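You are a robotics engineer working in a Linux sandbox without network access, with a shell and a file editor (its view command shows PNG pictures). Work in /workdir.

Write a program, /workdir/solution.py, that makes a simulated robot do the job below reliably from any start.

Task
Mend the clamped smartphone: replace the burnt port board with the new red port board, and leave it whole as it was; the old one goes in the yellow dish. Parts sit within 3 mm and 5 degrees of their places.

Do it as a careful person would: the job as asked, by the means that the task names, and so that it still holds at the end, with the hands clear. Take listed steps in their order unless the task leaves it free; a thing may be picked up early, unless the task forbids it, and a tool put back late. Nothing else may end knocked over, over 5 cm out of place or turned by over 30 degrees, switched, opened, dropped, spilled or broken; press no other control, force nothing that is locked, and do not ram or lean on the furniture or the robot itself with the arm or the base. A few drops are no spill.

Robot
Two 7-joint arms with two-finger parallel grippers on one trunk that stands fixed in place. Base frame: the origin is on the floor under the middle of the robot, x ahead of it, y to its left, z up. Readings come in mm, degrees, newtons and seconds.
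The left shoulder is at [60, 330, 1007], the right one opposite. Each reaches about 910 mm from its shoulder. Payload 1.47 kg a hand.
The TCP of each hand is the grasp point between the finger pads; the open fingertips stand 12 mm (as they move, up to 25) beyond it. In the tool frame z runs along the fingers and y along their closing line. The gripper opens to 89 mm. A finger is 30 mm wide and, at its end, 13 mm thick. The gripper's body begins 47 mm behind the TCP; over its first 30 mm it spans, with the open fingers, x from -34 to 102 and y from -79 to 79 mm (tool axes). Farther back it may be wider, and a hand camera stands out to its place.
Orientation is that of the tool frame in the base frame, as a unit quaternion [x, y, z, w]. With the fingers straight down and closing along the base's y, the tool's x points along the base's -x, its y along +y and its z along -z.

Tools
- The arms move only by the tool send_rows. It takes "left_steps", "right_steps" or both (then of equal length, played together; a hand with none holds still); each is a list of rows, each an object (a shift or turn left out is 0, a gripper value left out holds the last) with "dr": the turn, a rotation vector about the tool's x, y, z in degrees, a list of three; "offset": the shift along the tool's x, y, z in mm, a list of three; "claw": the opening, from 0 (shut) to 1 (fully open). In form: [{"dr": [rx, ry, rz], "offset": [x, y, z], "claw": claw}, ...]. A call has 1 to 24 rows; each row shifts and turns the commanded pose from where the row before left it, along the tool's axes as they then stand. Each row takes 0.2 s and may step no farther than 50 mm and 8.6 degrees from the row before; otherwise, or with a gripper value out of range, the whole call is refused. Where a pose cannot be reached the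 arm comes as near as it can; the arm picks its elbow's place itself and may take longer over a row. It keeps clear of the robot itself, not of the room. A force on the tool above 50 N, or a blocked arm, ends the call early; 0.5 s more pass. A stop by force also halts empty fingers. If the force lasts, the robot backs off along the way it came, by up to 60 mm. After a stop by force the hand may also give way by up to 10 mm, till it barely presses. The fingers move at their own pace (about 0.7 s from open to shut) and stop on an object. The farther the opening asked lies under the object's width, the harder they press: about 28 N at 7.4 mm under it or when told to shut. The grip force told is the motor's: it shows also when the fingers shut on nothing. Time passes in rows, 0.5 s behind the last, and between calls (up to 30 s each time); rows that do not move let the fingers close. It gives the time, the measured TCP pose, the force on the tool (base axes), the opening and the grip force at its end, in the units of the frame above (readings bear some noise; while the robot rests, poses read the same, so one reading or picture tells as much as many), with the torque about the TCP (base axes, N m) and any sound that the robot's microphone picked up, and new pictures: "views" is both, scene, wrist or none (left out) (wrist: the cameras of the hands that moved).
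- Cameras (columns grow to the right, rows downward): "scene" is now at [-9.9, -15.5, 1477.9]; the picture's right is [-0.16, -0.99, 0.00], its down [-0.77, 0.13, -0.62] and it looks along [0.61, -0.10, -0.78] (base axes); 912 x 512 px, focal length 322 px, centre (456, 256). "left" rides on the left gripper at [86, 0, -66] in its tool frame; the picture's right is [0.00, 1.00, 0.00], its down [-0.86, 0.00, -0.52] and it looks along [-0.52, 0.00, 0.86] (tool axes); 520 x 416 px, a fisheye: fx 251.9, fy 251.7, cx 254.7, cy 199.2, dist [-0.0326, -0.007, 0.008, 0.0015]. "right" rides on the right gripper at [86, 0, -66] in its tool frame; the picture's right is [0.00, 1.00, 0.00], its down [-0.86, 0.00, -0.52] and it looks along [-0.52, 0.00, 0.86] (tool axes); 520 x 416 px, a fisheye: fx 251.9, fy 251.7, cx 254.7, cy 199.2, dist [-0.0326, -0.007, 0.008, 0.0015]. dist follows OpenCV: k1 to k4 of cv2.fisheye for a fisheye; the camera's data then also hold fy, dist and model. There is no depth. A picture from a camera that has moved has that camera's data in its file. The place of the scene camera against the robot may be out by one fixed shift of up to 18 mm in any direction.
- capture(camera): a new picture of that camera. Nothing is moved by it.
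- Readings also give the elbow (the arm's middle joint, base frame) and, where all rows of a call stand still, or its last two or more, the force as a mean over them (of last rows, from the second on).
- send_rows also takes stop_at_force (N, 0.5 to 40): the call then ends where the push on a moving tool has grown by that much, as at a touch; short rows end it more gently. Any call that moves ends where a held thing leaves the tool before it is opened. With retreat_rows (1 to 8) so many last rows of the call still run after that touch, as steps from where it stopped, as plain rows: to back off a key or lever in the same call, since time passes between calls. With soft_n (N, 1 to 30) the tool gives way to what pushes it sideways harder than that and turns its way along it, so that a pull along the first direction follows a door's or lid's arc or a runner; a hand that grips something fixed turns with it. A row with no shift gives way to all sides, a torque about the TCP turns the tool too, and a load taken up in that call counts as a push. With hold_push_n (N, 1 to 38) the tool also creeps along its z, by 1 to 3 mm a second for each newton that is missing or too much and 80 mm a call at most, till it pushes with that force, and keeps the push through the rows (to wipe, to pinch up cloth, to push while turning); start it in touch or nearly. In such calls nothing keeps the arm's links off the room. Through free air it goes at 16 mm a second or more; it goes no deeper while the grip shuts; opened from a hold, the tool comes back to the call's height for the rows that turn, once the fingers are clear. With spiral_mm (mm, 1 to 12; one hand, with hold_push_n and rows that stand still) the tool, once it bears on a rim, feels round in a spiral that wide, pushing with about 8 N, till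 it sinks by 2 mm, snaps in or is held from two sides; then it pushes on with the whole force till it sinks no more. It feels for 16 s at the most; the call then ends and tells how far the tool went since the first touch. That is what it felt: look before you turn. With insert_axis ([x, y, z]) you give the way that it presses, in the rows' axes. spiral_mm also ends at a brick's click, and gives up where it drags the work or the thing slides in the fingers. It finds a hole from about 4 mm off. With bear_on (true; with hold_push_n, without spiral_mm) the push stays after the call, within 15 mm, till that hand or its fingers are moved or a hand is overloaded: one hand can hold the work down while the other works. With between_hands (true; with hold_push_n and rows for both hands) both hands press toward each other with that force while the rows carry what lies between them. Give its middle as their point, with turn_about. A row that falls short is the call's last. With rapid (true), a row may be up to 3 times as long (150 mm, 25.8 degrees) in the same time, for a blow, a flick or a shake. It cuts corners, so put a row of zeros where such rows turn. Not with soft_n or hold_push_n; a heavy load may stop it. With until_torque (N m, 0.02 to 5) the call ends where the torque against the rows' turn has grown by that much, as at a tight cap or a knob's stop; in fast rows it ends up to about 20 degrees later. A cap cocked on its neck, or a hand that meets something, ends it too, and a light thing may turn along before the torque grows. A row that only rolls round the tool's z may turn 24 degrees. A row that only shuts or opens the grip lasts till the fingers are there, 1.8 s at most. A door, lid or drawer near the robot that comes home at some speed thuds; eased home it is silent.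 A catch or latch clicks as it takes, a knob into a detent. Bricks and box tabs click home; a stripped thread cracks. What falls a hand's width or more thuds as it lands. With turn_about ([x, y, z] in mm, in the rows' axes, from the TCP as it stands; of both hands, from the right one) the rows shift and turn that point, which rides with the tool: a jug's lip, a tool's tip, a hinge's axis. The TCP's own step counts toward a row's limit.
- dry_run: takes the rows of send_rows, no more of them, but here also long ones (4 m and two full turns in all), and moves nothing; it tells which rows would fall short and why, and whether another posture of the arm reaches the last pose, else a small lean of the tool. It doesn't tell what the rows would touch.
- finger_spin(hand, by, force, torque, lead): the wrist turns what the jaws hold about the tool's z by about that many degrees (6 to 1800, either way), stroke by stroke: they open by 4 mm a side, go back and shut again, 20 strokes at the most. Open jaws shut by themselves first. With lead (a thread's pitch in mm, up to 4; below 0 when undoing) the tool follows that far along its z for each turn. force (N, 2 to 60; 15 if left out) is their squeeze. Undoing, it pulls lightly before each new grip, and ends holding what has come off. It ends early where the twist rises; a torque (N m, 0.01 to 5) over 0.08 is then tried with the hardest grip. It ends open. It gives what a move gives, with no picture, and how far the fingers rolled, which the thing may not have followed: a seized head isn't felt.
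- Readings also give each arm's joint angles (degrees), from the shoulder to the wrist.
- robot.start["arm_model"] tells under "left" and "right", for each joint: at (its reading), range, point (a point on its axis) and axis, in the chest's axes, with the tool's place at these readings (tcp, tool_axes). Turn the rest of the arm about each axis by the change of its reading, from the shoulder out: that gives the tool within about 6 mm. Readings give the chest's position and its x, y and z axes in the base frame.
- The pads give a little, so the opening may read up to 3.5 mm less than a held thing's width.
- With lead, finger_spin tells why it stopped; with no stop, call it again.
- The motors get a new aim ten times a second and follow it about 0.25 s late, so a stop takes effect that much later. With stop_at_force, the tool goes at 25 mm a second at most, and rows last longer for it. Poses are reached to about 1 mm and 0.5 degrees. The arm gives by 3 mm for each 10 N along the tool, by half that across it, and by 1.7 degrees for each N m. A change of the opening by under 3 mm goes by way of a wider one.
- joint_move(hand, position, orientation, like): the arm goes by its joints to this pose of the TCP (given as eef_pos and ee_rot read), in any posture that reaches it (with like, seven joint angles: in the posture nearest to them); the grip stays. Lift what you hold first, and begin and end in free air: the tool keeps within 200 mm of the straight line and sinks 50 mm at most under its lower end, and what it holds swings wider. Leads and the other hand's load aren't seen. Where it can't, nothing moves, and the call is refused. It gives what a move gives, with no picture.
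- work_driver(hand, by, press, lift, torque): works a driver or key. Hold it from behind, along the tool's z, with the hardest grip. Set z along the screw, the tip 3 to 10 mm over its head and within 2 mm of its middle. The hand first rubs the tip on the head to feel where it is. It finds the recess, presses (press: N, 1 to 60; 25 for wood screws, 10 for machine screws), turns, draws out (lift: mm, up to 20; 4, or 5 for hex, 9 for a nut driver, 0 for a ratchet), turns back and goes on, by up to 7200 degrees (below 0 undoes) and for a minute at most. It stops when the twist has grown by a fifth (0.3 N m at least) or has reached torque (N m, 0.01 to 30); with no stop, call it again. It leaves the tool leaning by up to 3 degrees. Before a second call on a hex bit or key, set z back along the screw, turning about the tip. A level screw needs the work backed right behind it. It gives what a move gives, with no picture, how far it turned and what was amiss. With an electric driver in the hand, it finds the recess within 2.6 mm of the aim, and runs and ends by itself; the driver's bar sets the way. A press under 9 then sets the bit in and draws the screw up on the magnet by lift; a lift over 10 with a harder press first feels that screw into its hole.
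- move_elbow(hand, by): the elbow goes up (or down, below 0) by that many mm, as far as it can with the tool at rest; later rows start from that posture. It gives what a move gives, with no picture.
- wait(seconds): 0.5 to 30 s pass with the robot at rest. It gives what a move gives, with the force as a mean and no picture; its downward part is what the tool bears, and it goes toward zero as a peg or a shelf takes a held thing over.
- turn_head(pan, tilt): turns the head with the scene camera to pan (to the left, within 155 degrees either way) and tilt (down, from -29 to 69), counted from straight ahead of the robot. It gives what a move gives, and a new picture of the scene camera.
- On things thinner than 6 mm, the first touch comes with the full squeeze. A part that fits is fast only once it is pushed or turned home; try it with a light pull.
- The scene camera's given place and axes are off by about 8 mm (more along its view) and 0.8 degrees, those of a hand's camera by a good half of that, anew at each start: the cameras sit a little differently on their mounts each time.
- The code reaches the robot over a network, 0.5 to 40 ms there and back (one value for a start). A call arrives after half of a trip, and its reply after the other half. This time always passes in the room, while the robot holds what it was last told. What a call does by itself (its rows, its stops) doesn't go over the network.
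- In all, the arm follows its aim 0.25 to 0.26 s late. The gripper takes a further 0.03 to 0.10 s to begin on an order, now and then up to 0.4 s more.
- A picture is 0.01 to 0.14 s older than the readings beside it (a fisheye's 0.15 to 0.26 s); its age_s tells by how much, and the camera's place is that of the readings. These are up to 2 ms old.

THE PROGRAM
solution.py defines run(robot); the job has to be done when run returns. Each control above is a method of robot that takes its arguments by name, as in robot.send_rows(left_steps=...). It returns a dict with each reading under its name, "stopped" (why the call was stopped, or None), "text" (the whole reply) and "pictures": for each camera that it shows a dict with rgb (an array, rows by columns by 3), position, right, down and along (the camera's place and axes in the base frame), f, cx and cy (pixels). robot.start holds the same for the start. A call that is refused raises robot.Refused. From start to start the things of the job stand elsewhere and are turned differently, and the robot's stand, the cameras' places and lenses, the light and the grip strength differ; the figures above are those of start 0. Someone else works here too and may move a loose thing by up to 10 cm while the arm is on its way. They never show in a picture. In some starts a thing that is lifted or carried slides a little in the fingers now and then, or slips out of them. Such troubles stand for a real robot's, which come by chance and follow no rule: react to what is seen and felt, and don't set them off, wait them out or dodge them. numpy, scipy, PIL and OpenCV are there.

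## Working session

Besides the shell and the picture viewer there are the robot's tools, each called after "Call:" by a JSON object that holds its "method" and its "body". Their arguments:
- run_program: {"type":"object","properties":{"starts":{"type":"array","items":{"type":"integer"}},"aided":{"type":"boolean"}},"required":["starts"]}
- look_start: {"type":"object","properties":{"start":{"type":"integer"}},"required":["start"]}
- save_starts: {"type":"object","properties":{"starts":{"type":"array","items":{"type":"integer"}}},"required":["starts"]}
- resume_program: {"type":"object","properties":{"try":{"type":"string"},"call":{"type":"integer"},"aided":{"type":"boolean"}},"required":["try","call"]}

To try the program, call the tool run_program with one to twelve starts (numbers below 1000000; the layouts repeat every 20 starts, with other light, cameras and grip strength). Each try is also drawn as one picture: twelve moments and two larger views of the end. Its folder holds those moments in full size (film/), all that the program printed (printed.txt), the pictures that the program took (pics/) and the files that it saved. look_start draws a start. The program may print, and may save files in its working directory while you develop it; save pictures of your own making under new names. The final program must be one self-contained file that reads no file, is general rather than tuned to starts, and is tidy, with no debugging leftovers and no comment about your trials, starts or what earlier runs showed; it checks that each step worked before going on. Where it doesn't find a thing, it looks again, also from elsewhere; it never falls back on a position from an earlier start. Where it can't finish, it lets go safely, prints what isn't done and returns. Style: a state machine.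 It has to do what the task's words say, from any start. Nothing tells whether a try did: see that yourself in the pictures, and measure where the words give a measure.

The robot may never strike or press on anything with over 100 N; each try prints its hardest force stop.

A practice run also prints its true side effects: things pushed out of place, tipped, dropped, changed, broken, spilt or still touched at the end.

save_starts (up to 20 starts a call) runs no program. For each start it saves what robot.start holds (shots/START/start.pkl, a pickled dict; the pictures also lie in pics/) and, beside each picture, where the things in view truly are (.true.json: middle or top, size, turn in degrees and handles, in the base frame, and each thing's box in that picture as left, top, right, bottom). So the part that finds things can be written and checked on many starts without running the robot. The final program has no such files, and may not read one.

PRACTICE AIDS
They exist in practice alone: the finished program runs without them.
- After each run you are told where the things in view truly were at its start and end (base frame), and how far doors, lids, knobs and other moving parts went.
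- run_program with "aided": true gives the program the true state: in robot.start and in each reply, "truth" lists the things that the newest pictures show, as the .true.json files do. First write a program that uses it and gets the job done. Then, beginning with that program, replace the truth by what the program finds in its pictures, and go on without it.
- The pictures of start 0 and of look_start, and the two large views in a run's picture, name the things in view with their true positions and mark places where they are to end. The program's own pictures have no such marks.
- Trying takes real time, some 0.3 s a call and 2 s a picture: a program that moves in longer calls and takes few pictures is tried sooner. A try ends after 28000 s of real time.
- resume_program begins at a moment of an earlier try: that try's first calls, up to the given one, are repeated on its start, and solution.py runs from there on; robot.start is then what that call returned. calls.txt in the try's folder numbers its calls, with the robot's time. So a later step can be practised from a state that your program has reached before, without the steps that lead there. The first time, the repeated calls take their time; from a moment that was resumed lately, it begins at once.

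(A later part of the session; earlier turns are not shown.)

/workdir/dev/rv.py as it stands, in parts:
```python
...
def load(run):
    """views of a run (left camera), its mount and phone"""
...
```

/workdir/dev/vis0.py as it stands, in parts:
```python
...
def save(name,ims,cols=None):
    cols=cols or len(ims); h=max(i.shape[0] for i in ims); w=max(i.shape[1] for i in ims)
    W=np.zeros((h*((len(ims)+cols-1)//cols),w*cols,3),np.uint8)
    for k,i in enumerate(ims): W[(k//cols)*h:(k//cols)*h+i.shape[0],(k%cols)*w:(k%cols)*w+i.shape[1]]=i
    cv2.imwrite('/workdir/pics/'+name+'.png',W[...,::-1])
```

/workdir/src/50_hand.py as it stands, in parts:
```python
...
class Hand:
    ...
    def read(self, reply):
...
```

```bash
cd /workdir; cat src/55_scout.py
```

```text
# ---------------------------------------------------------------- looking for things

BENCH_GUESS = 780.0
CARRY_HEIGHT, LOOK_HEIGHT, SEARCH_HEIGHT = PHONE_TOP + 6.0, PHONE_TOP + 20.0, 210.0
COLOUR_TOLERANCE = 0.36


class Scout:
    """Takes the empty hand about the bench and finds things with its camera."""

    def __init__(self, hand, bench):
        self.hand, self.bench = hand, bench

    @property
    def station(self):
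        return self.bench.phone @ pointing_down([0, 0, SEARCH_HEIGHT], -90)

    def travel(self, pose, opening=None):
        """Go over everything on the bench and down to the pose.  False if the hand did not get there."""
        hand = self.hand
        height = self.bench.height + CARRY_HEIGHT + tip_reach(0)
        over = pose.at_height(max(pose.p[2], height))
        if hand.aim.p[2] < height - 1.0:
            hand.move(hand.aim.at_height(height), pace=25.0)
        hand.move(*hand.way_to(over, height), opening=opening, pace=30.0)
        if hand.is_twisted or not hand.is_at(over):
            hand.move(*hand.way_to(self.station, self.station.p[2]))
            hand.unfold(self.station)
            hand.move(*hand.way_to(over, height), opening=opening, pace=30.0)
        if opening is not None and abs(hand.opening - opening) > 2.0:
            hand.set_opening(opening)
        if hand.is_at(over) and pose.p[2] < height:
            hand.move(pose, pace=5.0, stop_at_force=4.0)
        return hand.is_at(pose)

    def look_down(self, point, height, heading, slant=(0.0, 0.0)):
        """A picture taken from that high over the point; slant turns the line of sight about it."""
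        axes = Pose.flat(*point, heading) @ Pose([0, 0, 0], turned([*slant, 0.0]))
        camera = axes @ Pose([0, 0, height], FINGERS_DOWN.R @ turned(90 * UP))
        self.travel(within_reach(camera @ CAMERA_ON_TOOL.inverse()), opening=FULL_OPENING)
        return self.hand.look()

    def look_beside(self, pose, heading, back, height=LOOK_HEIGHT):
        """A picture with the open fingers pointing down, back mm behind the place and that high over the bench."""
        point = [*pose.p[:2], self.bench.height + height + tip_reach(FULL_OPENING)]
        tool = pointing_down(point, pose.yaw + heading) @ Pose([-back, 0, 0])
        self.travel(within_reach(tool), opening=FULL_OPENING)
        return self.hand.look()

    def search_phone(self):
        """Find the phone roughly: likely places in the scene pictures, checked with the hand's camera."""
        hand, bench = self.hand, self.bench
        pictures = hand.robot.start["pictures"]
        for pan in (0, -30, 30, None):
            scene = View(pictures["scene"])
            for _, guess in spot(scene, CLOSED_PHONE, np.array([560.0, 50.0, BENCH_GUESS]), 330.0, 5.0, count=3):
                bench.phone = guess
                over = within_reach(pointing_down(guess.p + (SEARCH_HEIGHT + 30) * UP, EASY_HEADING))
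                hand.move(*hand.way_to(over, over.p[2]))
                hand.unfold(over)
                view = self.look_down(guess.p, 320.0, EASY_HEADING)
                poses = [pose for _, pose in spot(view, CLOSED_PHONE, guess.p, 90.0, 4.0, count=2)]
                poses += [pose @ Pose.flat(0, 0, 0, 180) for pose in poses]
                best = max((fit([view], CLOSED_PHONE, pose, LIFTED, (10, 7, 4, 3, 2)) for pose in poses),
                           key=lambda seen: seen.support)
                if best.support > 0.6:
                    bench.phone = best.pose
                    return
            if pan is not None:
                hand.move(hand.aim.at_height(1100.0), pointing_down([350.0, 380.0, 1100.0], EASY_HEADING))
                pictures = hand.robot.turn_head(pan=pan, tilt=52)["pictures"]
        bench.phone = None
        raise Stuck("the phone was not found")

    def measure_phone(self):
        """Picture the closed phone from several sides, feel its height and calibrate the camera on it."""
        hand, rough = self.hand, self.bench.phone
        top = rough.p + PHONE_TOP * UP
        views = [self.look_down(top, 175.0, rough.yaw - 90, slant) for slant in ((0, 0), (22, 0), (-22, 0))]
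        views += [self.look_beside(rough, *stand, LOOK_HEIGHT + 15) for stand in ((0, 70), (-90, 70), (-90, 15))]
        poses = []
        for view in views:
            pose = spot(view, CLOSED_PHONE, rough.p, 25.0, 3.0, np.arange(-6, 7, 3) + rough.yaw, count=1)[0][1]
            pose = fit([view], CLOSED_PHONE, pose, LIFTED, (8, 5, 3, 2)).pose
            poses.append(fit([view], CLOSED_PHONE, pose, FREE, (3, 2, 1)).pose)

        self.travel(rough @ pointing_down([0, -15, PHONE_TOP + 15 + tip_reach(0)], -90), opening=0.0)
        if not hand.feel(-35 * UP, pace=1.5):
            raise Stuck("the phone is not where it was seen")
        hand.mount, self.bench.phone, support = calibrate(views, poses, hand.tips[2] - PHONE_TOP)
        if support < 0.6:
            raise Stuck("the pictures of the phone do not agree")

    def map_bench(self):
        """See where the bench is bare on the phone's left."""
        bench = self.bench
        view = self.look_down(bench.phone.apply([-160.0, 70.0, 0]), 280.0, bench.phone.yaw - 90)
        across, along = np.meshgrid(np.arange(-330.0, -48.0, 2.0), np.arange(-120.0, 170.0, 2.0))
        bench.points = bench.phone.apply(np.stack([across, along, 0 * across], -1))
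        picture = np.log(cv2.GaussianBlur(view.colours(bench.points), (0, 0), 1.2) + 10)
        picture -= np.median(picture, axis=(0, 1))
        tint, edge = np.ptp(picture, axis=-1), np.hypot(*np.gradient(picture.mean(-1)))
        bench.bare = view.sees(bench.points) & (tint < 0.2) & (edge < 0.06)

    def overviews(self, near):
        """Pictures from above, first of the place near, then all round the phone."""
        phone = self.bench.phone
        places = phone.apply([[x, y, 0] for x in (-170.0, 0.0, 130.0, 230.0) for y in (-30.0, 120.0)])
        for place in [near, *sorted(places, key=lambda place: np.linalg.norm(place - near))]:
            place = np.array([*place[:2], self.bench.height])
            yield place, self.look_down(place, SEARCH_HEIGHT, phone.yaw - 45)

    def sight_dish(self, view, near, half):
        """The dish's pose if the picture shows it within half of the place near, else None."""
        centre = np.array([*near[:2], self.bench.height])
        for _, pose in spot(view, DISH, centre, half, 3.0, range(0, 180, 10), count=3):
            seen = fit([view], DISH, pose, FLAT, (6, 4, 2))
            if seen.support > 0.45 and seen.in_view > 0.4 and colour_miss(view, DISH, seen.pose) < COLOUR_TOLERANCE:
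                return seen.pose
        return None

    def search_dish(self):
        bench = self.bench
        for place, view in self.overviews(bench.phone.apply([200.0, 0, 0]) if bench.dish is None else bench.dish.p):
            dish = self.sight_dish(view, place, 150.0)
            if dish is not None:
                return dish
        raise Stuck("the yellow dish was not found")

    def candidates(self, view, part, place, half):
        """Poses, the likeliest first, at which one picture may show the part, at any height it can lie at."""
        grain = 2.5 if part.shape.radius > 50 else 1.5
        fits = []
        for height in self.bench.height + np.array([0.0, 0.5, 1.0]) * DECK_HEIGHT:
            for _, pose in spot(view, part.shape, np.array([*place[:2], height]), half, grain):
                seen = fit([view], part.shape, pose, LIFTED, (4, 3, 2, 1))
                if seen.support < 0.8:
                    seen = fit([view], part.shape, seen.pose, FREE, (3, 2, 1))
                if seen.support > 0.5 and seen.in_view > 0.5:
                    fits.append(seen)
        poses = []
        for seen in sorted(fits, key=lambda seen: -seen.support):
            is_new = not any(seen.pose.is_near(pose, 8.0, 20.0) for pose in poses)
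            if is_new and colour_miss(view, part.shape, seen.pose) < COLOUR_TOLERANCE:
                poses.append(seen.pose)
        return poses[:3]

    def inspect(self, part, guess):
        """The part's pose from two close pictures, or None if it does not lie near the guess."""
        views = [self.look_beside(guess, part.heading, 75.0)]
        seen = fit(views, part.shape, guess, LIFTED, (4, 3, 2, 1))
        pose = seen.pose
        if seen.support < 0.75 or colour_miss(views[0], part.shape, pose) > COLOUR_TOLERANCE:
            poses = self.candidates(views[0], part, guess.p, 45.0)
            if not poses:
                return None
            pose = poses[0]
        views.append(self.look_beside(pose, part.heading, 0.0))
        seen = fit(views, part.shape, fit(views, part.shape, pose, LIFTED).pose, FREE, (2, 1.2, 0.8))
        if seen.support < 0.65:
            return None
        if np.ptp(seen.pose.apply(grid(*part.size[:2]))[:, 2]) > 3.0:
            return seen.pose
        levels = self.bench.height + np.array([0.0, DISH_FLOOR, CLAMP_SIZE[2], POST_SIZE[2], part.home[1]])
        level = levels[np.abs(levels - 0.5 - seen.pose.p[2]).argmin()]
        rests_on_it = -2.5 < seen.pose.p[2] - level < (0.8 if level == levels[-1] else 1.5)
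        flat = seen.pose.levelled().at_height(level if rests_on_it else seen.pose.p[2])
        return fit(views, part.shape, flat, FLAT, (1.2, 0.8)).pose

    def locate(self, part):
        """The part's pose: where it was last seen, or else wherever a search finds it."""
        pose = None if part.pose is None else self.inspect(part, part.pose.levelled())
        if pose is not None:
            return pose
        for place, view in self.overviews(self.bench.phone.apply([110.0, 0, 0]) if part.pose is None else part.pose.p):
            for guess in self.candidates(view, part, place, 130.0):
                pose = self.inspect(part, guess)
                if pose is not None:
                    return pose
        raise Stuck(f"the {part.name} was not found")
```

```bash
cd /workdir; cat src/60_job.py; cat dev/trace.py dev/drop.py
```

```text
# ---------------------------------------------------------------- the job

RIGHT_HAND_ASIDE = np.array([300.0, -380.0, 1100.0])
MOST_TRIES = 18


class State(Enum):
    SURVEY = auto()
    FIND = auto()
    DRAG = auto()
    GRIP = auto()
    PARK = auto()
    DISCARD = auto()
    INSERT = auto()
    PRESS = auto()
    NEXT = auto()
    RETIRE = auto()
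    END = auto()


class Lost(Exception):
    """The held part has left the fingers."""


class Mender:
    """The state machine.  Each step brings one part to one goal: FIND sees where the part is,
    DRAG makes room round it if need be, GRIP takes it, PARK, DISCARD or INSERT puts it down,
    and FIND checks the outcome.  PRESS makes an inserted part fast."""

    def __init__(self, robot):
        self.covers = [
            Part("back shell", SHELL, (0.0, SHELL_HEIGHT), (60, 126, 8.1), 60.0, 1.6, leeway=1.5, entry=10.0),
            Part("aerial frame", AERIAL, (41.1, DECK_HEIGHT), (53, 35, 6.1), 53.0, 1.4),
            Part("battery", BATTERY, (-7.0, DECK_HEIGHT), (46, 72, 5.0), 46.0, 2.0),
            Part("speaker", SPEAKER, (-48.3, DECK_HEIGHT), (53, 21, 4.8), 53.0, 1.2)]
        self.old, self.new = (
            Part(name, shape, (-49.0, DECK_HEIGHT), (46, 17, 3.2), 16.5, -1.5, heading=0.0, hold_x=-5.0)
            for name, shape in (("burnt port board", OLD_BOARD), ("red port board", NEW_BOARD)))
        self.steps = [*((part, State.PARK) for part in self.covers), (self.old, State.DISCARD),
                      *((part, State.INSERT) for part in [self.new, *self.covers[::-1]])]
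        self.robot, self.hand = robot, Hand(robot, "left")
        self.bench = Bench([*self.covers, self.old, self.new])
        self.scout = Scout(self.hand, self.bench)
        self.hold = None
        self.tries = self.grips = 0
        self.may_reopen = True

    def run(self):
        handlers = {State.SURVEY: self.survey, State.FIND: self.find, State.DRAG: self.drag,
                    State.GRIP: self.grip, State.PARK: self.park, State.DISCARD: self.discard,
                    State.INSERT: self.insert, State.PRESS: self.press, State.NEXT: self.next_step,
                    State.RETIRE: self.retire}
        state = State.SURVEY
        while state is not State.END:
            try:
                state = handlers[state]()
            except Lost:
                state = self.recover()
            except (Stuck, self.robot.Refused) as trouble:
                print(f"Giving up: {trouble}")
                state = State.END if state is State.RETIRE else State.RETIRE
        for part, goal in self.steps:
            print(f"Not done: {goal.name.lower()} the {part.name}.")
        if not self.steps:
            print("The phone is mended and the burnt board lies in the dish.")

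    @property
    def part(self):
        return self.steps[0][0]

    @property
    def goal(self):
        return self.steps[0][1]

    # ------------------------------------------------------------ states

    def survey(self):
        """Find and measure the phone, the free bench beside it and the spare board."""
        right = Hand(self.robot, "right")
        right.move(Pose(RIGHT_HAND_ASIDE, right.aim.R))
        self.scout.search_phone()
        self.scout.measure_phone()
        self.scout.map_bench()
        for part in (*self.covers, self.old):
            part.pose = self.bench.phone @ Pose([0, *part.home])
        self.new.pose = self.scout.locate(self.new)
        self.bench.rest = self.new.pose.levelled().at_height(self.bench.height)
        return State.FIND

    def find(self):
        """See where the part is, and choose what is left to do with it."""
        part, bench = self.part, self.bench
        self.tries += 1
        if self.tries > MOST_TRIES:
            raise Stuck(f"too many tries with the {part.name}")
        if self.goal is State.DISCARD:
            bench.dish = self.scout.search_dish()
        part.pose = self.scout.locate(part)
        if self.goal is State.PARK and part.pose.p[2] < bench.height + 2.0 and bench.can_grip(part):
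            return State.NEXT
        if self.goal is State.DISCARD and bench.is_in_dish(part.pose):
            return State.NEXT
        if self.goal in (State.INSERT, State.PRESS) and part.pose.is_near(part.seat, 1.5, 2.5):
            return State.PRESS
        is_seated = part.pose.is_near(bench.phone @ Pose([0, *part.home]), 5.0, 8.0)
        return State.GRIP if is_seated or (bench.can_grip(part) and self.grips < 3) else State.DRAG

    def drag(self):
        """Slide the part under the shut fingertips to where it lies flat and free."""
        part, hand, bench = self.part, self.hand, self.bench
        way, touch = bench.way_out(part), bench.touch_point(part)
        highest = part.pose.apply(grid(*part.size[:2]))[:, 2].max() + part.size[2]
        above = pointing_down([*touch[:2], highest + 5.0 + tip_reach(0)], bench.phone.yaw - 90)
        if self.scout.travel(within_reach(above), opening=0.0) and hand.feel(-50 * UP, pace=1.5):
            hand.drag(way)
            hand.shift(12 * UP, pace=6.0)
            part.pose = part.pose.levelled().shifted(way).at_height(bench.height)
        self.grips = 0
        return State.FIND

    def grip(self):
        """Take the part and lift it."""
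        part, hand = self.part, self.hand
        self.grips += 1
        on_ribs = part.is_board and self.bench.is_on_phone(part.pose)
        above = within_reach(part.grip(part.pose)).shifted((part.size[2] + 6.0 - part.tip_height) * UP)
        if not self.scout.travel(above, opening=part.width + (3.5 if on_ribs else 7.0)):
            return State.FIND

        seen = fit([hand.look()], part.shape, part.pose)
        if seen.support < 0.6:
            return State.FIND
        part.pose = seen.pose
        if part.seat is None:
            part.seat = seen.pose
            self.new.seat = self.old.seat
        target = within_reach(part.grip(part.pose))
        if not (self.lower_to_board(target) if part.is_board else self.lower_beside(target)):
            return State.FIND

        height = part.pose.inverse().apply(hand.tips)[2]
        hand.set_opening(part.width - (np.interp(height, [-1.0, 0.3], [4.0, 1.5]) if part.is_board else 10.0))
        self.hold = hand.pose.inverse() @ part.pose
        self.carry(hand.aim.shifted((part.entry + 1.0) * UP), pace=2.0)
        self.grips = 0
        if self.goal in (State.INSERT, State.PRESS):
            return State.INSERT if self.is_held_well() else State.PARK
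        return self.goal

    def park(self):
        """Lay the part on a free spot of the bench."""
        blocked = []
        while len(blocked) < 3:
            spot = self.bench.free_spot(self.part, blocked)
            self.carry_over(spot.shifted(16 * UP))
            self.hand.feel(-22 * UP, pace=2.0)
            self.check_hold()
            if (self.hand.pose @ self.hold).p[2] < self.bench.height + 4.0:
                break
            blocked.append(spot)
        self.let_go()
        return State.FIND

    def discard(self):
        """Lay the burnt board on the floor of the dish."""
        part, hand, bench = self.part, self.hand, self.bench
        beside = bench.way_round_rest(part.pose.p, bench.dish.p)
        if (beside - part.pose.p) @ (bench.dish.p - beside) > 0:
            self.carry_over(Pose(beside + CARRY_HEIGHT * UP, part.pose.levelled().R))
        for _ in range(3):
            outward = np.degrees(np.arctan2(*(bench.dish.p - SHOULDER)[1::-1]))
            if not self.carry_over(Pose.flat(*bench.dish.p, outward).shifted(CARRY_HEIGHT * UP), CARRY_HEIGHT):
                break
            view = hand.look()
            dish = self.scout.sight_dish(view, bench.dish.p, 130.0)
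            if dish is not None and not dish.is_near(bench.dish, 6.0):
                bench.dish = dish
            elif colour_miss(view, DISH, bench.dish) < COLOUR_TOLERANCE:
                self.check_hold()
                hand.feel(-(CARRY_HEIGHT + 5) * UP, force=1.5, pace=2.0)
                self.let_go()
                part.pose = part.pose.levelled().at_height(bench.height + DISH_FLOOR)
                return State.FIND
        return State.PARK

    def insert(self):
        """Touch the part down on its seat, again and again round the measured place, until it goes in."""
        part, hand = self.part, self.hand
        self.carry_over(part.seat.shifted((part.entry + 7.0) * UP))
        for radius in (0.0, 0.0, 0.5, 0.5, 1.0):
            if not (self.measure_hold() and self.is_held_well()):
                return State.PARK
            for turn in range(0, 360, 90):
                target = part.seat.shifted(radius * turned(turn * UP)[:, 0]) @ self.hold.inverse()
                self.carry(target.shifted((part.entry + 1.0) * UP), pace=3.0)
                hand.last_sound = None
                hand.feel(-(part.entry + 5.0) * UP)
                self.check_hold()
                miss = part.seat.change_to(hand.pose @ self.hold)
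                if part.is_board:
                    arrived = np.abs(miss[:2]).max() < 0.4 and miss[2] < 4.0
                else:
                    arrived = radius > 0 and miss[2] < 0.7
                if arrived or (hand.last_sound == "snap" and miss[2] < 2.5):
                    self.let_go()
                    return State.FIND
            self.carry(target.shifted((part.entry + 7.0) * UP), pace=3.0)
        return State.PARK

    def press(self):
        """Push the part home with the shut fingertips; it has to snap and to lie as deep as it should."""
        part, hand = self.part, self.hand
        for force, along in ((3.0, 0.0), (7.0, 0.0), (7.0, 0.2), (7.0, -0.2), (12.0, 0.0)):
            place = np.multiply(part.size[:2], np.argmax(part.size[:2]) == np.arange(2)) * along
            above = part.seat @ pointing_down([*place, part.size[2] + 5.0 + tip_reach(0)], part.heading)
            self.scout.travel(above, opening=0.0)
            hand.feel(-12 * UP, force=force)
            proud = hand.tips[2] - part.seat.p[2] - part.size[2]
            hand.shift(6 * UP, pace=3.0)
            if proud < 0.8 and (hand.last_sound == "snap" or (self.goal is State.PRESS and force > 3.0)):
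                return State.NEXT
        return State.GRIP

    def next_step(self):
        """Go on; if more catches were heard to open than to shut, open the phone once more and press them."""
        del self.steps[0]
        self.tries, self.hand.last_sound = 0, None
        if not self.steps and self.hand.open_catches > 0 and self.may_reopen:
            shell, *inner = self.covers
            self.steps = [(shell, State.PARK), *((part, State.PRESS) for part in inner[::-1]), (shell, State.INSERT)]
            self.may_reopen = False
        return State.FIND if self.steps else State.RETIRE

    def retire(self):
        """Put down whatever is still held, and take the hand clear."""
        if self.hold is not None:
            self.hand.feel(-80 * UP, pace=3.0)
            self.let_go()
        if self.bench.phone is not None:
            self.hand.move(self.hand.aim.at_height(self.scout.station.p[2]))
            self.scout.travel(self.scout.station, opening=FULL_OPENING)
        return State.END

    def recover(self):
        """A lost part lies somewhere between where it was taken and where it was missed."""
        part = self.part
        print(f"The {part.name} left the fingers.")
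        taken = part.pose
        self.let_go()
        part.pose = Pose((taken.p + part.pose.p) / 2, taken.R).at_height(taken.p[2])
        return State.FIND

    # ------------------------------------------------------------ taking, holding and letting go

    def lower_beside(self, target):
        """Bring the open fingers down on both sides of the part.  False if they landed on something."""
        hand = self.hand
        hand.move(target.shifted(3.0 * UP), pace=1.5, stop_at_force=2.5)
        if not hand.reply["stopped"] and not hand.feel(target.p - hand.aim.p, force=2.5):
            hand.settle(target, 1.0, 0.25)
        return (hand.pose.p - target.p)[2] < 1.0

    def lower_to_board(self, target):
        """A board is thin: take the fingertips past its edges, or else rest them on what it lies in."""
        hand, part = self.hand, self.part
        for _ in range(5):
            hand.move(target.shifted(7.0 * UP - 0.3 * part.pose.R[:, 1]), pace=3.0, stop_at_force=2.5)
            if not hand.feel(-7.5 * UP, force=1.5):
                hand.settle(target, 0.7, 0.5)
                return True
            if part.pose.inverse().apply(hand.tips)[2] < 1.8:
                hand.shift(-1.0 * UP)
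                return True
        return False

    def check_hold(self):
        if self.hand.squeeze < 1.2 or abs(self.hand.opening - self.part.width) > 1.2 + 0.05 * self.part.width:
            raise Lost

    def carry(self, *poses, pace=20.0):
        self.hand.move(*poses, pace=pace)
        self.check_hold()

    def carry_over(self, pose, depth=0.0):
        """Bring the held part to the pose, just over everything on the bench, with the reach to go
        that much deeper.  False if the hand did not get there."""
        tool = within_reach(pose.shifted(-depth * UP) @ self.hold.inverse()).shifted(depth * UP)
        self.carry(*self.hand.way_to(tool, tool.p[2] + self.bench.height + CARRY_HEIGHT - pose.p[2]))
        return self.hand.is_at(tool)

    def let_go(self):
        """Open the fingers a little, note where the part should be, and draw back."""
        hand, part = self.hand, self.part
        part.pose, self.hold = hand.pose @ self.hold, None
        hand.set_opening(max(part.width, hand.opening) + (4.0 if part.is_board else 6.0))
        hand.shift(12 * UP, pace=6.0)

    def measure_hold(self):
        """See how the part sits in the fingers now.  False if it has sunk or tipped in them."""
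        view, shape = self.hand.look(), self.part.shape
        self.check_hold()
        expected = self.hand.pose @ self.hold
        seen = fit([view], shape, expected)
        self.hold = self.hand.pose.inverse() @ seen.pose
        sunk = seen.pose.p[2] - fit([view], shape, seen.pose, LIFTED).pose.p[2]
        return seen.support > 0.6 and (self.part.is_board or sunk < 1.6)

    def is_held_well(self):
        """Whether the hand can take the part into its seat the way it holds it."""
        part = self.part
        miss = part.grip(self.hold).change_to(Pose([0, 0, 0]))
        return (part.is_board or -0.7 < miss[2] < part.leeway) and np.linalg.norm(miss[3:5]) < 4.0


def run(robot):
    Mender(robot).run()


# ---- development tracing (not part of the final file)
import sys as _sys, time as _time
np.set_printoptions(precision=2,suppress=True,linewidth=200)
_M=[None]; _NPIC=[0]; _T={}; _LAST={}
def _fp(p):
    if p is None: return 'None'
    m=_M[0]
    if m.bench.phone is not None: p=m.bench.phone.inverse()@p
    return f'({p.p[0]:.1f},{p.p[1]:.1f},{p.p[2]:.1f};{p.yaw:.1f}'+(f' t{p.tilt:.1f})' if p.tilt>0.05 else ')')
def _say(*a): print(f'[{_M[0].hand.reply["time_s"]:.0f}]',*a,flush=True)
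def _wrap(cls,name,after):
    f=getattr(cls,name)
    def g(self,*a,**k):
        r=f(self,*a,**k); after(self,r,*a,**k); return r
    setattr(cls,name,g)
def _caller(n=2):
    f=_sys._getframe(n)
    while f.f_code.co_name in('g','_wrap') or f.f_code.co_name.startswith('_'): f=f.f_back
    return f.f_code.co_name
_wrap(Mender,'__init__',lambda s,r,*a:_M.__setitem__(0,s))
for _n in ('survey','find','drag','grip','turn_over','park','discard','insert','press'):
    if hasattr(Mender,_n): _wrap(Mender,_n,lambda s,r,n=_n:_say(n.upper(),s.part.name,'->',r.name,_fp(s.part.pose),s.hand.last_sound or '','open',s.hand.open_catches,('q %s'%np.round(s.hand.joints[:2])) if n in('find','survey') else ''))
_fit=fit
_NAMES={id(v):k for k,v in globals().items() if isinstance(v,Shape)}
def fit(views,shape,pose,free=FLAT,reaches=(3.0,2.0,1.2,0.8)):
    r=_fit(views,shape,pose,free,reaches); who=_sys._getframe(1).f_code.co_name
    if who in('inspect','grip','measure_hold','sight_dish'): _say('   fit',who,_NAMES.get(id(shape),'?'),len(views),len(free),_fp(r.pose),f's{r.support:.2f} v{r.in_view:.2f}','pic',_NPIC[0])
    return r
_cal=calibrate
def calibrate(*a):
    r=_cal(*a); print('calibrate',r[0],r[1].p,round(r[1].yaw,2),round(r[2],2)); return r
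_wrap(Scout,'candidates',lambda s,r,*a:_say('   candidates',[_fp(getattr(p,'pose',p)) for p in r],'pic',_NPIC[0]))
_wrap(Bench,'way_out',lambda s,r,*a:_say('   way',r@s.phone.R))
_wrap(Hand,'unfold',lambda s,r,*a:_say('   unfold',s.joints))
def _felt(s,r,by,force=2.0,pace=1.0):
    m=_M[0]; t=m.bench.phone.inverse().apply(s.tips)
    _say('   feel',_caller(),force,r,'tips',t,'part',_fp(s.pose@m.hold) if m.hold is not None else '','w',s.opening)
_wrap(Hand,'feel',_felt)
_wrap(Hand,'drag',lambda s,r,*a:_say('   dragged tips',_M[0].bench.phone.inverse().apply(s.tips),'f',s.force))
def _gripped(s,r,op):
    m=_M[0]
    if _caller()=='grip': _say('   close',op,'w',s.opening,'gf',s.squeeze,'tip',round(s.tips[2]-m.part.pose.p[2],2),'fz',s.force[2])
_wrap(Hand,'set_opening',_gripped)
def _read(s,r,reply):
    if _M[0] is None: return
    m=_M[0]; st=reply['stopped'] or ''
    if st and 'force on the tool changed' not in st: _say('   STOP',st[:110],'f',s.force,'w',s.opening)
    for l in reply['text'].splitlines():
        if l.startswith('heard'): _say('   ',l)
    if reply.get('pictures'): _NPIC[0]+=1
    for t in reply.get('truth',[]):
        if 'centre' in t and any(k in t['name'] for k in ('shell','aerial','pouch','speaker','port board','dish','rest','felt')):
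            o=_T.get(t['name']); n=(np.array(t['centre']),t.get('yaw',0),t.get('tilt',0)); _LAST[t['name']]=t
            if o is None or np.linalg.norm(o[0]-n[0])>2.5 or abs(o[1]-n[1])>2 or abs(o[2]-n[2])>2:
                _T[t['name']]=n
                if o is not None and m.bench.phone is not None and (m.hold is None or m.part.name.split()[0] not in t['name'] or n[2]>3):
                    _say('      TRUE',t['name'],m.bench.phone.inverse().apply(n[0]).round(),round(wrap(n[1]-m.bench.phone.yaw)),n[2])
_wrap(Hand,'read',_read)
_mh=Mender.measure_hold
def _mh2(s):
    old=s.hold; r=_mh(s); _say('   hold change',old.change_to(s.hold),r); return r
Mender.measure_hold=_mh2


# ---- development only: open the fingers in mid carry, to practise recovery
_DROPS=2; _left={}; _rng=[None]
_send=Hand.send
def _send2(s,rows,**o):
    m=_M[0]
    if m is not None and s is m.hand and m.hold is not None and not o and len(rows)>2:
        if _rng[0] is None: _rng[0]=np.random.default_rng(int(abs(m.hand.mount).sum()*1e6))
        d=np.cumsum([np.hypot(*r.get('offset',[0,0])[:2]) for r in rows]); key=(m.part.name,m.goal)
        if d[-1]>60 and _left.setdefault(key,_DROPS if m.goal is State.INSERT else 1)>0:
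            _left[key]-=1
            at=_rng[0].uniform(15,min(d[-1]-10,110)); k=int(np.searchsorted(d,at)); r=rows[k]
            share=(at-(d[k-1] if k else 0))/(d[k]-(d[k-1] if k else 0))
            _send(s,rows[:k]+[{'offset':[v*share for v in r['offset']],'dr':[v*share for v in r['dr']]}])
            _say('   INJECT drop at',_fp(s.pose@m.hold))
            _send(s,[{'offset':[v*0.4 for v in r['offset']],'claw':(s.opening+5)/89}])
            _send(s,[{'claw':(m.part.width-8)/89}])
            s.aim=s.pose; raise Lost
    _send(s,rows,**o)
Hand.send=_send2
_find=Mender.find
def _find2(s):
    try: return _find(s)
    except Stuck as e:
        _say('SKIP',e); s.part.pose=None if s.goal is not State.PARK else s.part.pose
        s.steps[1:]=[st for st in s.steps[1:] if st[0] is not s.part]; s.may_reopen=False
        return State.NEXT
Mender.find=_find2
```

```bash
cd /workdir; cat dev/m8.py dev/env.py dev/rv.py dev/log.sh dev/drops.sh; ls runs | tail -30; python3 dev/m8.py 029 | head -70
```

```text
import re,sys
for run in sys.argv[1:]:
    L=open(f'/workdir/runs/{run}/printed.txt').read().splitlines()
    for i,l in enumerate(L):
        if 'INJECT' in l or 'held thing left' in l:
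            j=next((k for k in range(i,len(L)) if re.search(r'\] (FIND|SKIP)',L[k])),len(L)-1)
            name=next(re.match(r'The (.*) left',x)[1] for x in L[i:] if x.startswith('The ') and ' left' in x)
            tr=[x.split('TRUE')[1] for x in L[i:j] if 'TRUE' in x and name.split()[0] in x]
            t0=int(l[1:l.index(']')]); t1=int(L[j][1:L[j].index(']')])
            print(run[4:],name[:7],(l.split('at ')[1].split(';')[0] if 'INJECT' in l else 'REAL'),'|',re.sub(r'[a-z ]+\[','[',tr[-1]) if tr else '-','|',re.sub(r'.*-> | open.*| pop| snap','',L[j])[-50:],t1-t0)
import glob,pickle,json,sys,os
_src=''.join(open(f).read() for f in sorted(glob.glob('/workdir/src/[1-4]*.py')))
exec(compile(_src,'src','exec'))
U=np.array([.70711,.70711,0]); V=np.array([.70711,-.70711,0])
np.set_printoptions(precision=2,suppress=True,linewidth=200)
def save(name,ims,cols=None):
    cols=cols or len(ims); h=max(i.shape[0] for i in ims); w=max(i.shape[1] for i in ims)
    W=np.zeros((h*((len(ims)+cols-1)//cols),w*cols,3),np.uint8)
    for k,i in enumerate(ims): W[(k//cols)*h:(k//cols)*h+i.shape[0],(k%cols)*w:(k%cols)*w+i.shape[1]]=np.clip(i,0,255)
    cv2.imwrite('/workdir/pics/'+name+'.png',W[...,::-1])
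def overlay(view,shape,pose,size=460,pad=12,text=None):
    e=find_edges(view,shape,pose,0.8)
    px=view.project(pose.apply(shape.points)); lo=px.min(0)-pad; hi=px.max(0)+pad
    s=size/max(hi-lo); M=np.array([[s,0,-lo[0]*s],[0,s,-lo[1]*s]])
    im=cv2.warpAffine(view.data['rgb'],M,tuple(int(v) for v in (hi-lo)*s),flags=cv2.INTER_CUBIC)
    for q in px: cv2.circle(im,tuple(int(v*16) for v in (q-lo)*s),16,(0,120,255),-1,cv2.LINE_AA,4)
    m=e.misses(pose)
    for q,k in zip(e.pixels,m): cv2.circle(im,tuple(int(v*16) for v in (q-lo)*s),20,(0,255,0) if abs(k)<.7 else (255,0,255),-1,cv2.LINE_AA,4)
    if text: cv2.putText(im,text,(3,14),0,0.45,(255,255,0),1)
    return im
def fp(p): 
    r=np.degrees(Rotation.from_matrix(p.levelled().R.T@p.R).as_rotvec())
    return f'{p.p} yaw {p.yaw:.2f}'+(f' tilt {r[:2]}' if p.tilt>0.01 else '')
exec(open('/workdir/dev/env.py').read())
import re
def load(run):
    """views of a run (left camera), its mount and phone"""
    txt=open(f'/workdir/runs/{run}/printed.txt').read()
    m=re.search(r'calibrate \[(.*?)\] \[(.*?)\] (\S+)',txt)
    mount=np.array(m[1].split(),float); phone=Pose.flat(*map(float,m[2].split()),float(m[3]))
    vs=[]
    for f in sorted(glob.glob(f'/workdir/runs/{run}/pics/*_left.png'),key=lambda f:int(os.path.basename(f).split('_')[0]))[1:]:
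        d=json.load(open(f[:-4]+'.json')); d['rgb']=cv2.imread(f)[...,::-1].copy()
        vs.append(d)
    return vs,mount,phone
#!/bin/bash
# log.sh run [pattern to start from]
grep -v 'fit inspect' /workdir/runs/$1/printed.txt | sed -n "/${2:-.}/,\$p" | cut -c1-170
#!/bin/bash
# compact story of a run
grep -v 'fit \|feel \|close \|candidates\|unfold\|hold change\|heard\|left the fingers' /workdir/runs/$1/printed.txt | sed 's/ open [-0-9]*//; s/ q \[.*//; s/  */ /g; s/ port board//; s/ frame//; s/ module//; s/pouch //; s/back //' | cut -c1-90 | sed -n "${2:-1},${3:-400}p"
020_start0
020_start20
020_start40
021_start0
021_start20
021_start40
021_start60
022_start0
023_start0
024_start0
025_start0
025_start2
025_start3
026_start2
027_start1
027_start17
027_start19
027_start4
027_start5
027_start6
028_start0
028_start17
028_start19
028_start4
029_start1
029_start17
029_start18
029_start5
029_start7
029_start9Traceback (most recent call last):
  File "/workdir/dev/m8.py", line 3, in <module>
    L=open(f'/workdir/runs/{run}/printed.txt').read().splitlines()
      ~~~~^^^^^^^^^^^^^^^^^^^^^^^^^^^^^^^^^^^^
FileNotFoundError: [Errno 2] No such file or directory: '/workdir/runs/029/printed.txt'
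```

View /workdir/start0/pics/000_left.png

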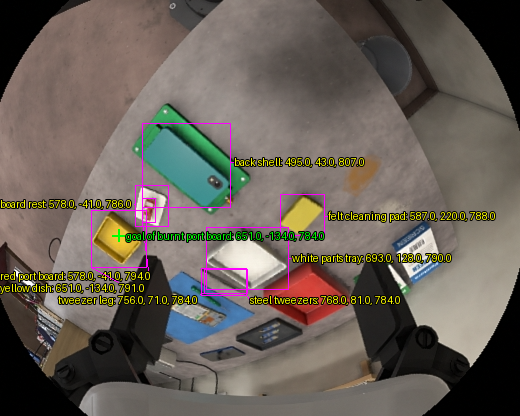

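```bash
cd /workdir; python3 dev/m8.py $(ls runs | grep -E '^02[789]') 2>&1 | cut -c1-170; cat runs/029_start1/calls.txt | head -5; ls runs/029_start1
```

```text
start17 battery REAL | [-15.   4.  28.] 0 0 | GRIP (-14.9,3.9,24.8;-0.2) ['pop'] q [41.  8.] 35
start17 burnt p REAL | [-100.  -60.    2.] 34 0 | GRIP (-100.5,-60.3,0.0;33.8) ['pop'] q [32. -8.] 13
start19 burnt p REAL | [ 59. -41.  10.] -11 8 | GRIP (91.0,-22.2,12.0;-18.6) ['pop'] q [67. 29.] 12
start19 burnt p REAL | - | IP (57.9,-41.5,7.6;-10.7 t6.0) ['pop'] q [22. 19.] 21
start4 battery REAL | [-80. -16.   8.] 0 12 | GRIP (-81.0,-17.0,4.0;1.8) ['pop'] q [57. 18.] 8
Traceback (most recent call last):
  File "/workdir/dev/m8.py", line 7, in <module>
    name=next(re.match(r'The (.*) left',x)[1] for x in L[i:] if x.startswith('The ') and ' left' in x)
StopIteration
1 2.2 s send_rows
2 4.9 s send_rows
3 5.7 s joint_move
4 7.1 s send_rows
5 8.0 s send_rows
calls.txt
film
film.png
pics
printed.txt
solution.py
```

```bash
cd /workdir; python3 dev/m8.py $(ls runs | grep -E '^029') 2>&1 | cut -c1-150
```

```text
start1 back sh (-21.8,3.3,37.3 | [-41.   2.  19.] -2 31 | DRAG (-39.6,1.2,15.0;-2.0 t30.2) 68
start17 back sh (-81.4,12.1,37.2 | - | DRAG (-79.6,11.3,0.0;0.2) 10
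start17 aerial  (-80.5,98.3,36.1 | [-80. 100.   8.] -5 12 | DRAG (-80.8,99.2,4.2;-4.5 t11.7) 10
start17 battery (-17.1,-11.4,37.4 | [-17.  -9.  30.] 0 4 | GRIP (-17.2,-10.1,26.4;-0.0 t2.9) 49
start17 battery REAL | [-169.  -23.    9.] -1 15 | DRAG (-170.7,-24.4,5.9;-0.8 t14.7) 17
start17 speaker REAL | [  5. -48.  27.] 0 5 | GRIP (4.4,-48.3,23.4;-0.8) 9
start17 speaker (-22.3,-54.6,38.6 | [-45. -58.   9.] -39 15 | DRAG (-45.2,-59.2,6.6;-39.2 t14.1) 10
start17 burnt p REAL | [ 50. -19.  13.] 0 31 | DRAG (48.6,-19.2,11.4;-0.1 t30.8) 21
start17 burnt p (86.9,8.3,36.9 | - | DRAG (48.6,-19.2,11.4;-0.1 t30.8) 21
start17 red por (84.9,-41.6,36.8 | [ 74. -38.   8.] 7 16 | DRAG (75.2,-38.6,7.2;6.3 t15.8)  10
start17 speaker (-36.2,-66.6,36.9 | [-39. -71.  10.] -46 5 | GRIP (-39.6,-71.9,8.1;-45.6 t5.0)  25
start17 speaker (-62.1,-71.6,37.4 | [-61. -68.   5.] -66 21 | DRAG (-60.4,-68.7,3.1;-66.3 t19.0)  25
start17 battery (-163.7,-11.4,37.7 | - | DRAG (-156.2,-10.6,0.0;0.9)  22
start17 back sh (-46.1,83.9,36.8 | [-47.  88.  18.] -161 13 | DRAG (-46.2,86.6,13.8;-160.9 t12.8)  15
start18 back sh (-36.4,3.9,35.5 | [-55.  -2.  19.] 3 30 | DRAG (-52.2,-1.4,14.7;3.8 t29.4) 20
start18 aerial  (-25.4,53.9,36.1 | [-50.  75.  10.] 41 14 | DRAG (-48.8,75.2,6.7;41.2 t13.4) 11
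start18 battery (-15.6,-9.2,36.6 | - | GRIP (-15.8,-8.1,24.3;1.7) 8
start18 speaker (-62.4,-71.3,37.2 | [-66. -68.  17.] -11 4 | DRAG (-65.5,-69.0,14.2;-10.7 t3.7) 10
start18 burnt p REAL | [ 63. -21.   8.] 3 15 | DRAG (62.7,-19.7,5.7;2.8 t15.2) 14
start18 burnt p (76.2,3.3,36.2 | - | DRAG (62.7,-19.7,5.7;2.8 t15.2) 14
start18 red por (24.3,-44.1,37.2 | - | GRIP (21.7,-44.3,25.3;-0.1)  9
start18 speaker (-188.0,20.8,36.9 | [-185.   22.    7.] -1 10 | DRAG (-184.2,21.9,3.9;-0.7 t9.5)  9
start18 battery (-112.9,4.0,37.2 | - | GRIP (-111.1,5.1,8.5;2.9)  11
start18 battery (-56.0,-0.3,37.3 | [-56.   0.  10.] 1 19 | DRAG (-54.0,-0.3,7.5;1.0 t19.4)  11
start5 back sh (-60.2,8.2,36.4 | [-74.   8.  10.] 12 9 | DRAG (-73.6,8.1,6.4;12.0 t8.6) 10
start5 aerial  (-66.4,79.7,36.7 | [-69.  89.   9.] 15 19 | DRAG (-69.0,88.4,5.7;14.9 t19.1) 20
start5 battery (-69.5,-12.0,36.8 | - | DRAG (-73.3,-10.8,0.0;1.3) 9
start5 speaker (-24.2,-40.8,36.1 | [-37. -41.  16.] 3 32 | DRAG (-36.5,-40.4,13.9;2.9 t31.5) 10
start5 burnt p (21.8,-47.8,36.6 | - | GRIP (21.0,-48.0,24.8;2.9) 15
start5 red por (33.0,-22.5,37.1 | [ 55. -21.   9.] -1 20 | DRAG (53.6,-20.5,8.2;-1.6 t20.7)  9
start5 red por (14.2,-47.5,38.2 | - | GRIP (13.7,-49.5,24.7;11.1)  9
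start7 back sh (-90.6,12.8,37.7 | - | DRAG (-94.2,12.2,0.0;-1.1) 10
start7 aerial  (-67.6,81.6,36.2 | - | DRAG (-69.5,81.4,8.5;0.4) 10
start7 battery (-77.2,-8.4,37.0 | - | DRAG (-81.0,-7.7,0.0;2.5) 10
start7 speaker (-98.7,-33.0,38.0 | - | DRAG (-99.4,-31.0,0.0;-0.5) 16
start7 burnt p (45.4,-60.3,37.0 | - | DRAG (77.6,-56.3,0.0;6.4) 23
start7 red por (12.2,-44.0,36.8 | - | GRIP (12.0,-44.8,23.4;6.2)  8
start7 battery (-205.9,-66.3,37.0 | - | GRIP (-204.0,-64.6,0.0;2.6)  10
start7 battery (-120.2,-42.5,35.8 | - | DRAG (-118.7,-40.9,0.0;0.5)  10
start7 back sh (-157.7,-0.9,35.7 | [-156.    1.    7.] -6 5 | GRIP (-156.4,1.1,2.1;-5.8 t5.5)  11
start7 back sh (-110.1,0.9,37.9 | - | GRIP (-106.7,0.3,0.0;-3.6)  10
start9 back sh (-25.8,3.6,37.1 | [-49.   7.  19.] -3 30 | DRAG (-46.0,6.9,15.6;-3.2 t31.0) 25
```

```bash
cd /workdir; for r in runs/029_* runs/028_*; do echo $r $(grep -m1 calibrate $r/printed.txt | sed 's/.*\] \[/[/') unfolds $(grep -c unfold $r/printed.txt); done; grep -E 'unfold|FIND' runs/029_start7/printed.txt | cut -c1-130 | head -50; grep -h 'STOP' runs/02[6789]*/printed.txt | sed 's/^\[[0-9]*\] *//' | cut -c1-90 | sort | uniq -c | sort -rn | head -20
```

```text
runs/029_start1 [600.36 148.76 780.3 ] -45.06 0.95 unfolds 21
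runs/029_start17 [459.19 77.62 780.4 ] -44.91 0.92 unfolds 202
runs/029_start18 [566.25 112.69 780.1 ] -44.96 0.91 unfolds 7
runs/029_start5 [494.91 43.06 780.29] -44.89 0.91 unfolds 3
runs/029_start7 [494.59 112.89 780.3 ] -44.91 0.84 unfolds 4
runs/029_start9 [530.95 77.99 780.3 ] -44.81 0.9 unfolds 2
runs/028_start0 [495.82 42.81 780.3 ] -44.93 0.91 unfolds 1
runs/028_start17 [459.09 77.62 780.5 ] -45.05 0.9 unfolds 1
runs/028_start19 [459.12 78.4 780.5 ] -44.9 0.89 unfolds 1
runs/028_start4 [600.6 148.66 780.3 ] -44.86 0.91 unfolds 1
[8]    unfold [64.0, -0.5, -37.0, 108.6, -0.3, 71.7, -107.7]
[49] SURVEY back shell -> FIND (0.0,0.0,22.6;-0.0)  open 0 q [80. 46.]
[56] FIND back shell -> GRIP (-0.2,0.1,22.6;-0.2)  open 0 q [76. 20.]
[78] FIND back shell -> DRAG (-94.2,12.2,0.0;-1.1) pop open 1 q [90. -3.]
[86] DRAG back shell -> FIND (-102.2,26.0,0.0;-1.1) pop open 1 
[93] FIND back shell -> NEXT (-96.5,19.4,0.0;-1.1) pop open 1 q [97. -4.]
[98] FIND aerial frame -> GRIP (0.0,41.2,23.4;-0.0)  open 1 q [75. 27.]
[118] FIND aerial frame -> DRAG (-69.5,81.4,8.5;0.4) pop open 2 q [77. 18.]
[136] DRAG aerial frame -> FIND (-177.5,81.4,0.0;0.4) pop open 2 
[143] FIND aerial frame -> DRAG (-173.5,82.0,1.8;1.0 t8.3) pop open 2 q [ 70. -15.]
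[151] DRAG aerial frame -> FIND (-188.9,86.1,0.0;1.0) pop open 2 
[156] FIND aerial frame -> DRAG (-189.2,84.8,5.2;0.6 t12.2) pop open 2 q [ 65. -18.]
[164] DRAG aerial frame -> FIND (-205.2,84.8,0.0;0.6) pop open 2 
[169] FIND aerial frame -> DRAG (-204.1,84.1,5.4;0.7 t12.7) pop open 2 q [ 60. -20.]
[177] DRAG aerial frame -> FIND (-188.1,84.1,0.0;0.7) pop open 2 
[182] FIND aerial frame -> DRAG (-188.0,85.6,1.8;1.1 t10.1) pop open 2 q [ 64. -17.]
[189] DRAG aerial frame -> FIND (-204.0,85.6,0.0;1.1) pop open 2 
[194] FIND aerial frame -> DRAG (-203.2,85.2,2.2;1.5 t7.1) pop open 2 q [ 60. -20.]
[202] DRAG aerial frame -> FIND (-187.2,85.2,0.0;1.5) pop open 2 
[208] FIND aerial frame -> DRAG (-187.2,82.6,5.5;1.1 t12.7) pop open 2 q [ 63. -16.]
[217] DRAG aerial frame -> FIND (-202.7,86.8,0.0;1.1) pop open 2 
[221] FIND aerial frame -> DRAG (-202.6,88.4,2.1;1.9 t8.8) pop open 2 q [ 60. -18.]
[229] DRAG aerial frame -> FIND (-186.6,88.4,0.0;1.9) pop open 2 
[234] FIND aerial frame -> DRAG (-186.4,86.6,5.5;1.5 t12.8) pop open 2 q [ 63. -16.]
[242] DRAG aerial frame -> FIND (-202.4,86.6,0.0;1.5) pop open 2 
[247] FIND aerial frame -> DRAG (-201.4,88.8,1.6;2.1 t9.6) pop open 2 q [ 59. -18.]
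[254] DRAG aerial frame -> FIND (-185.4,88.8,0.0;2.1) pop open 2 
[259] FIND aerial frame -> DRAG (-186.6,87.2,5.7;1.7 t12.7) pop open 2 q [ 62. -15.]
[267] DRAG aerial frame -> FIND (-202.6,87.2,0.0;1.7) pop open 2 
[272] FIND aerial frame -> DRAG (-201.4,89.4,2.0;2.2 t9.0) pop open 2 q [ 59. -18.]
[280] DRAG aerial frame -> FIND (-185.4,89.4,0.0;2.2) pop open 2 
[285] FIND aerial frame -> DRAG (-186.9,87.7,5.3;2.1 t12.6) pop open 2 q [ 64. -16.]
[293] DRAG aerial frame -> FIND (-202.9,87.7,0.0;2.1) pop open 2 
[299] FIND aerial frame -> DRAG (-203.4,88.9,5.3;2.5 t12.4) pop open 2 q [ 60. -19.]
[307] DRAG aerial frame -> FIND (-187.4,88.9,0.0;2.5) pop open 2 
[312] FIND aerial frame -> DRAG (-188.0,88.7,5.7;2.5 t12.6) pop open 2 q [ 63. -15.]
[320] DRAG aerial frame -> FIND (-204.0,88.7,0.0;2.5) pop open 2 
[325] FIND aerial frame -> DRAG (-203.6,88.9,5.5;3.0 t12.0) pop open 2 q [ 58. -19.]
[332] DRAG aerial frame -> FIND (-187.6,88.9,0.0;3.0) pop open 2 
[338] FIND aerial frame -> DRAG (-187.6,91.1,2.2;4.0 t9.0) pop open 2 q [ 66. -16.]
[346] DRAG aerial frame -> FIND (-203.6,91.1,0.0;4.0) pop open 2 
[352] FIND battery -> GRIP (-0.1,-6.9,23.4;0.1)  open 2 q [80. 21.]
[380] FIND battery -> DRAG (-81.0,-7.7,0.0;2.5) pop open 3 q [100.  -3.]
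[398] DRAG battery -> FIND (-157.3,-84.1,0.0;2.5) pop open 3 
[404] FIND battery -> NEXT (-151.5,-79.2,0.0;2.6) pop open 3 q [ 80. -27.]
[409] FIND speaker -> GRIP (-0.3,-48.6,23.4;-0.3)  open 3 q [90. 21.]
[430]    unfold [60.6, 2.9, -34.9, 110.2, 2.1, 67.6, -110.0]
[436] FIND speaker -> DRAG (-99.4,-31.0,0.0;-0.5) pop open 4 q [58. -6.]
[456] DRAG speaker -> FIND (-227.4,-31.0,0.0;-0.5) pop open 4 
[472] FIND speaker -> DRAG (-122.1,-29.6,0.0;-0.2) pop open 4 q [ 58. -11.]
      4 STOP stopped in row 7 (left hand): the held thing left the tool; the commanded pose is now
      2 STOP stopped in row 8 (left hand): the held thing left the tool; the commanded pose is now
      2 STOP stopped in row 6 (left hand): the held thing left the tool; the commanded pose is now
      2 STOP stopped in row 1 (left hand): the held thing left the tool; the commanded pose is now
      1 STOP stopped in row 5 (left hand): the held thing left the tool; the commanded pose is now
      1 STOP stopped in row 12 (left hand): the held thing left the tool; the commanded pose is no
      1 STOP stopped in row 11 (left hand): the held thing left the tool; the commanded pose is no
```

```bash
cd /workdir; cat > dev/m9.py <<'E'
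exec(open('/workdir/dev/rv.py').read())
vs,mount,phone=load('029_start1')
ims=[]
for d in vs[6:40]:
    ims.append(d['rgb'])
save('m9',[cv2.resize(i,None,fx=.5,fy=.5) for i in ims[:24]],6)
E
python3 dev/m9.py
```

```text
(no output)
```

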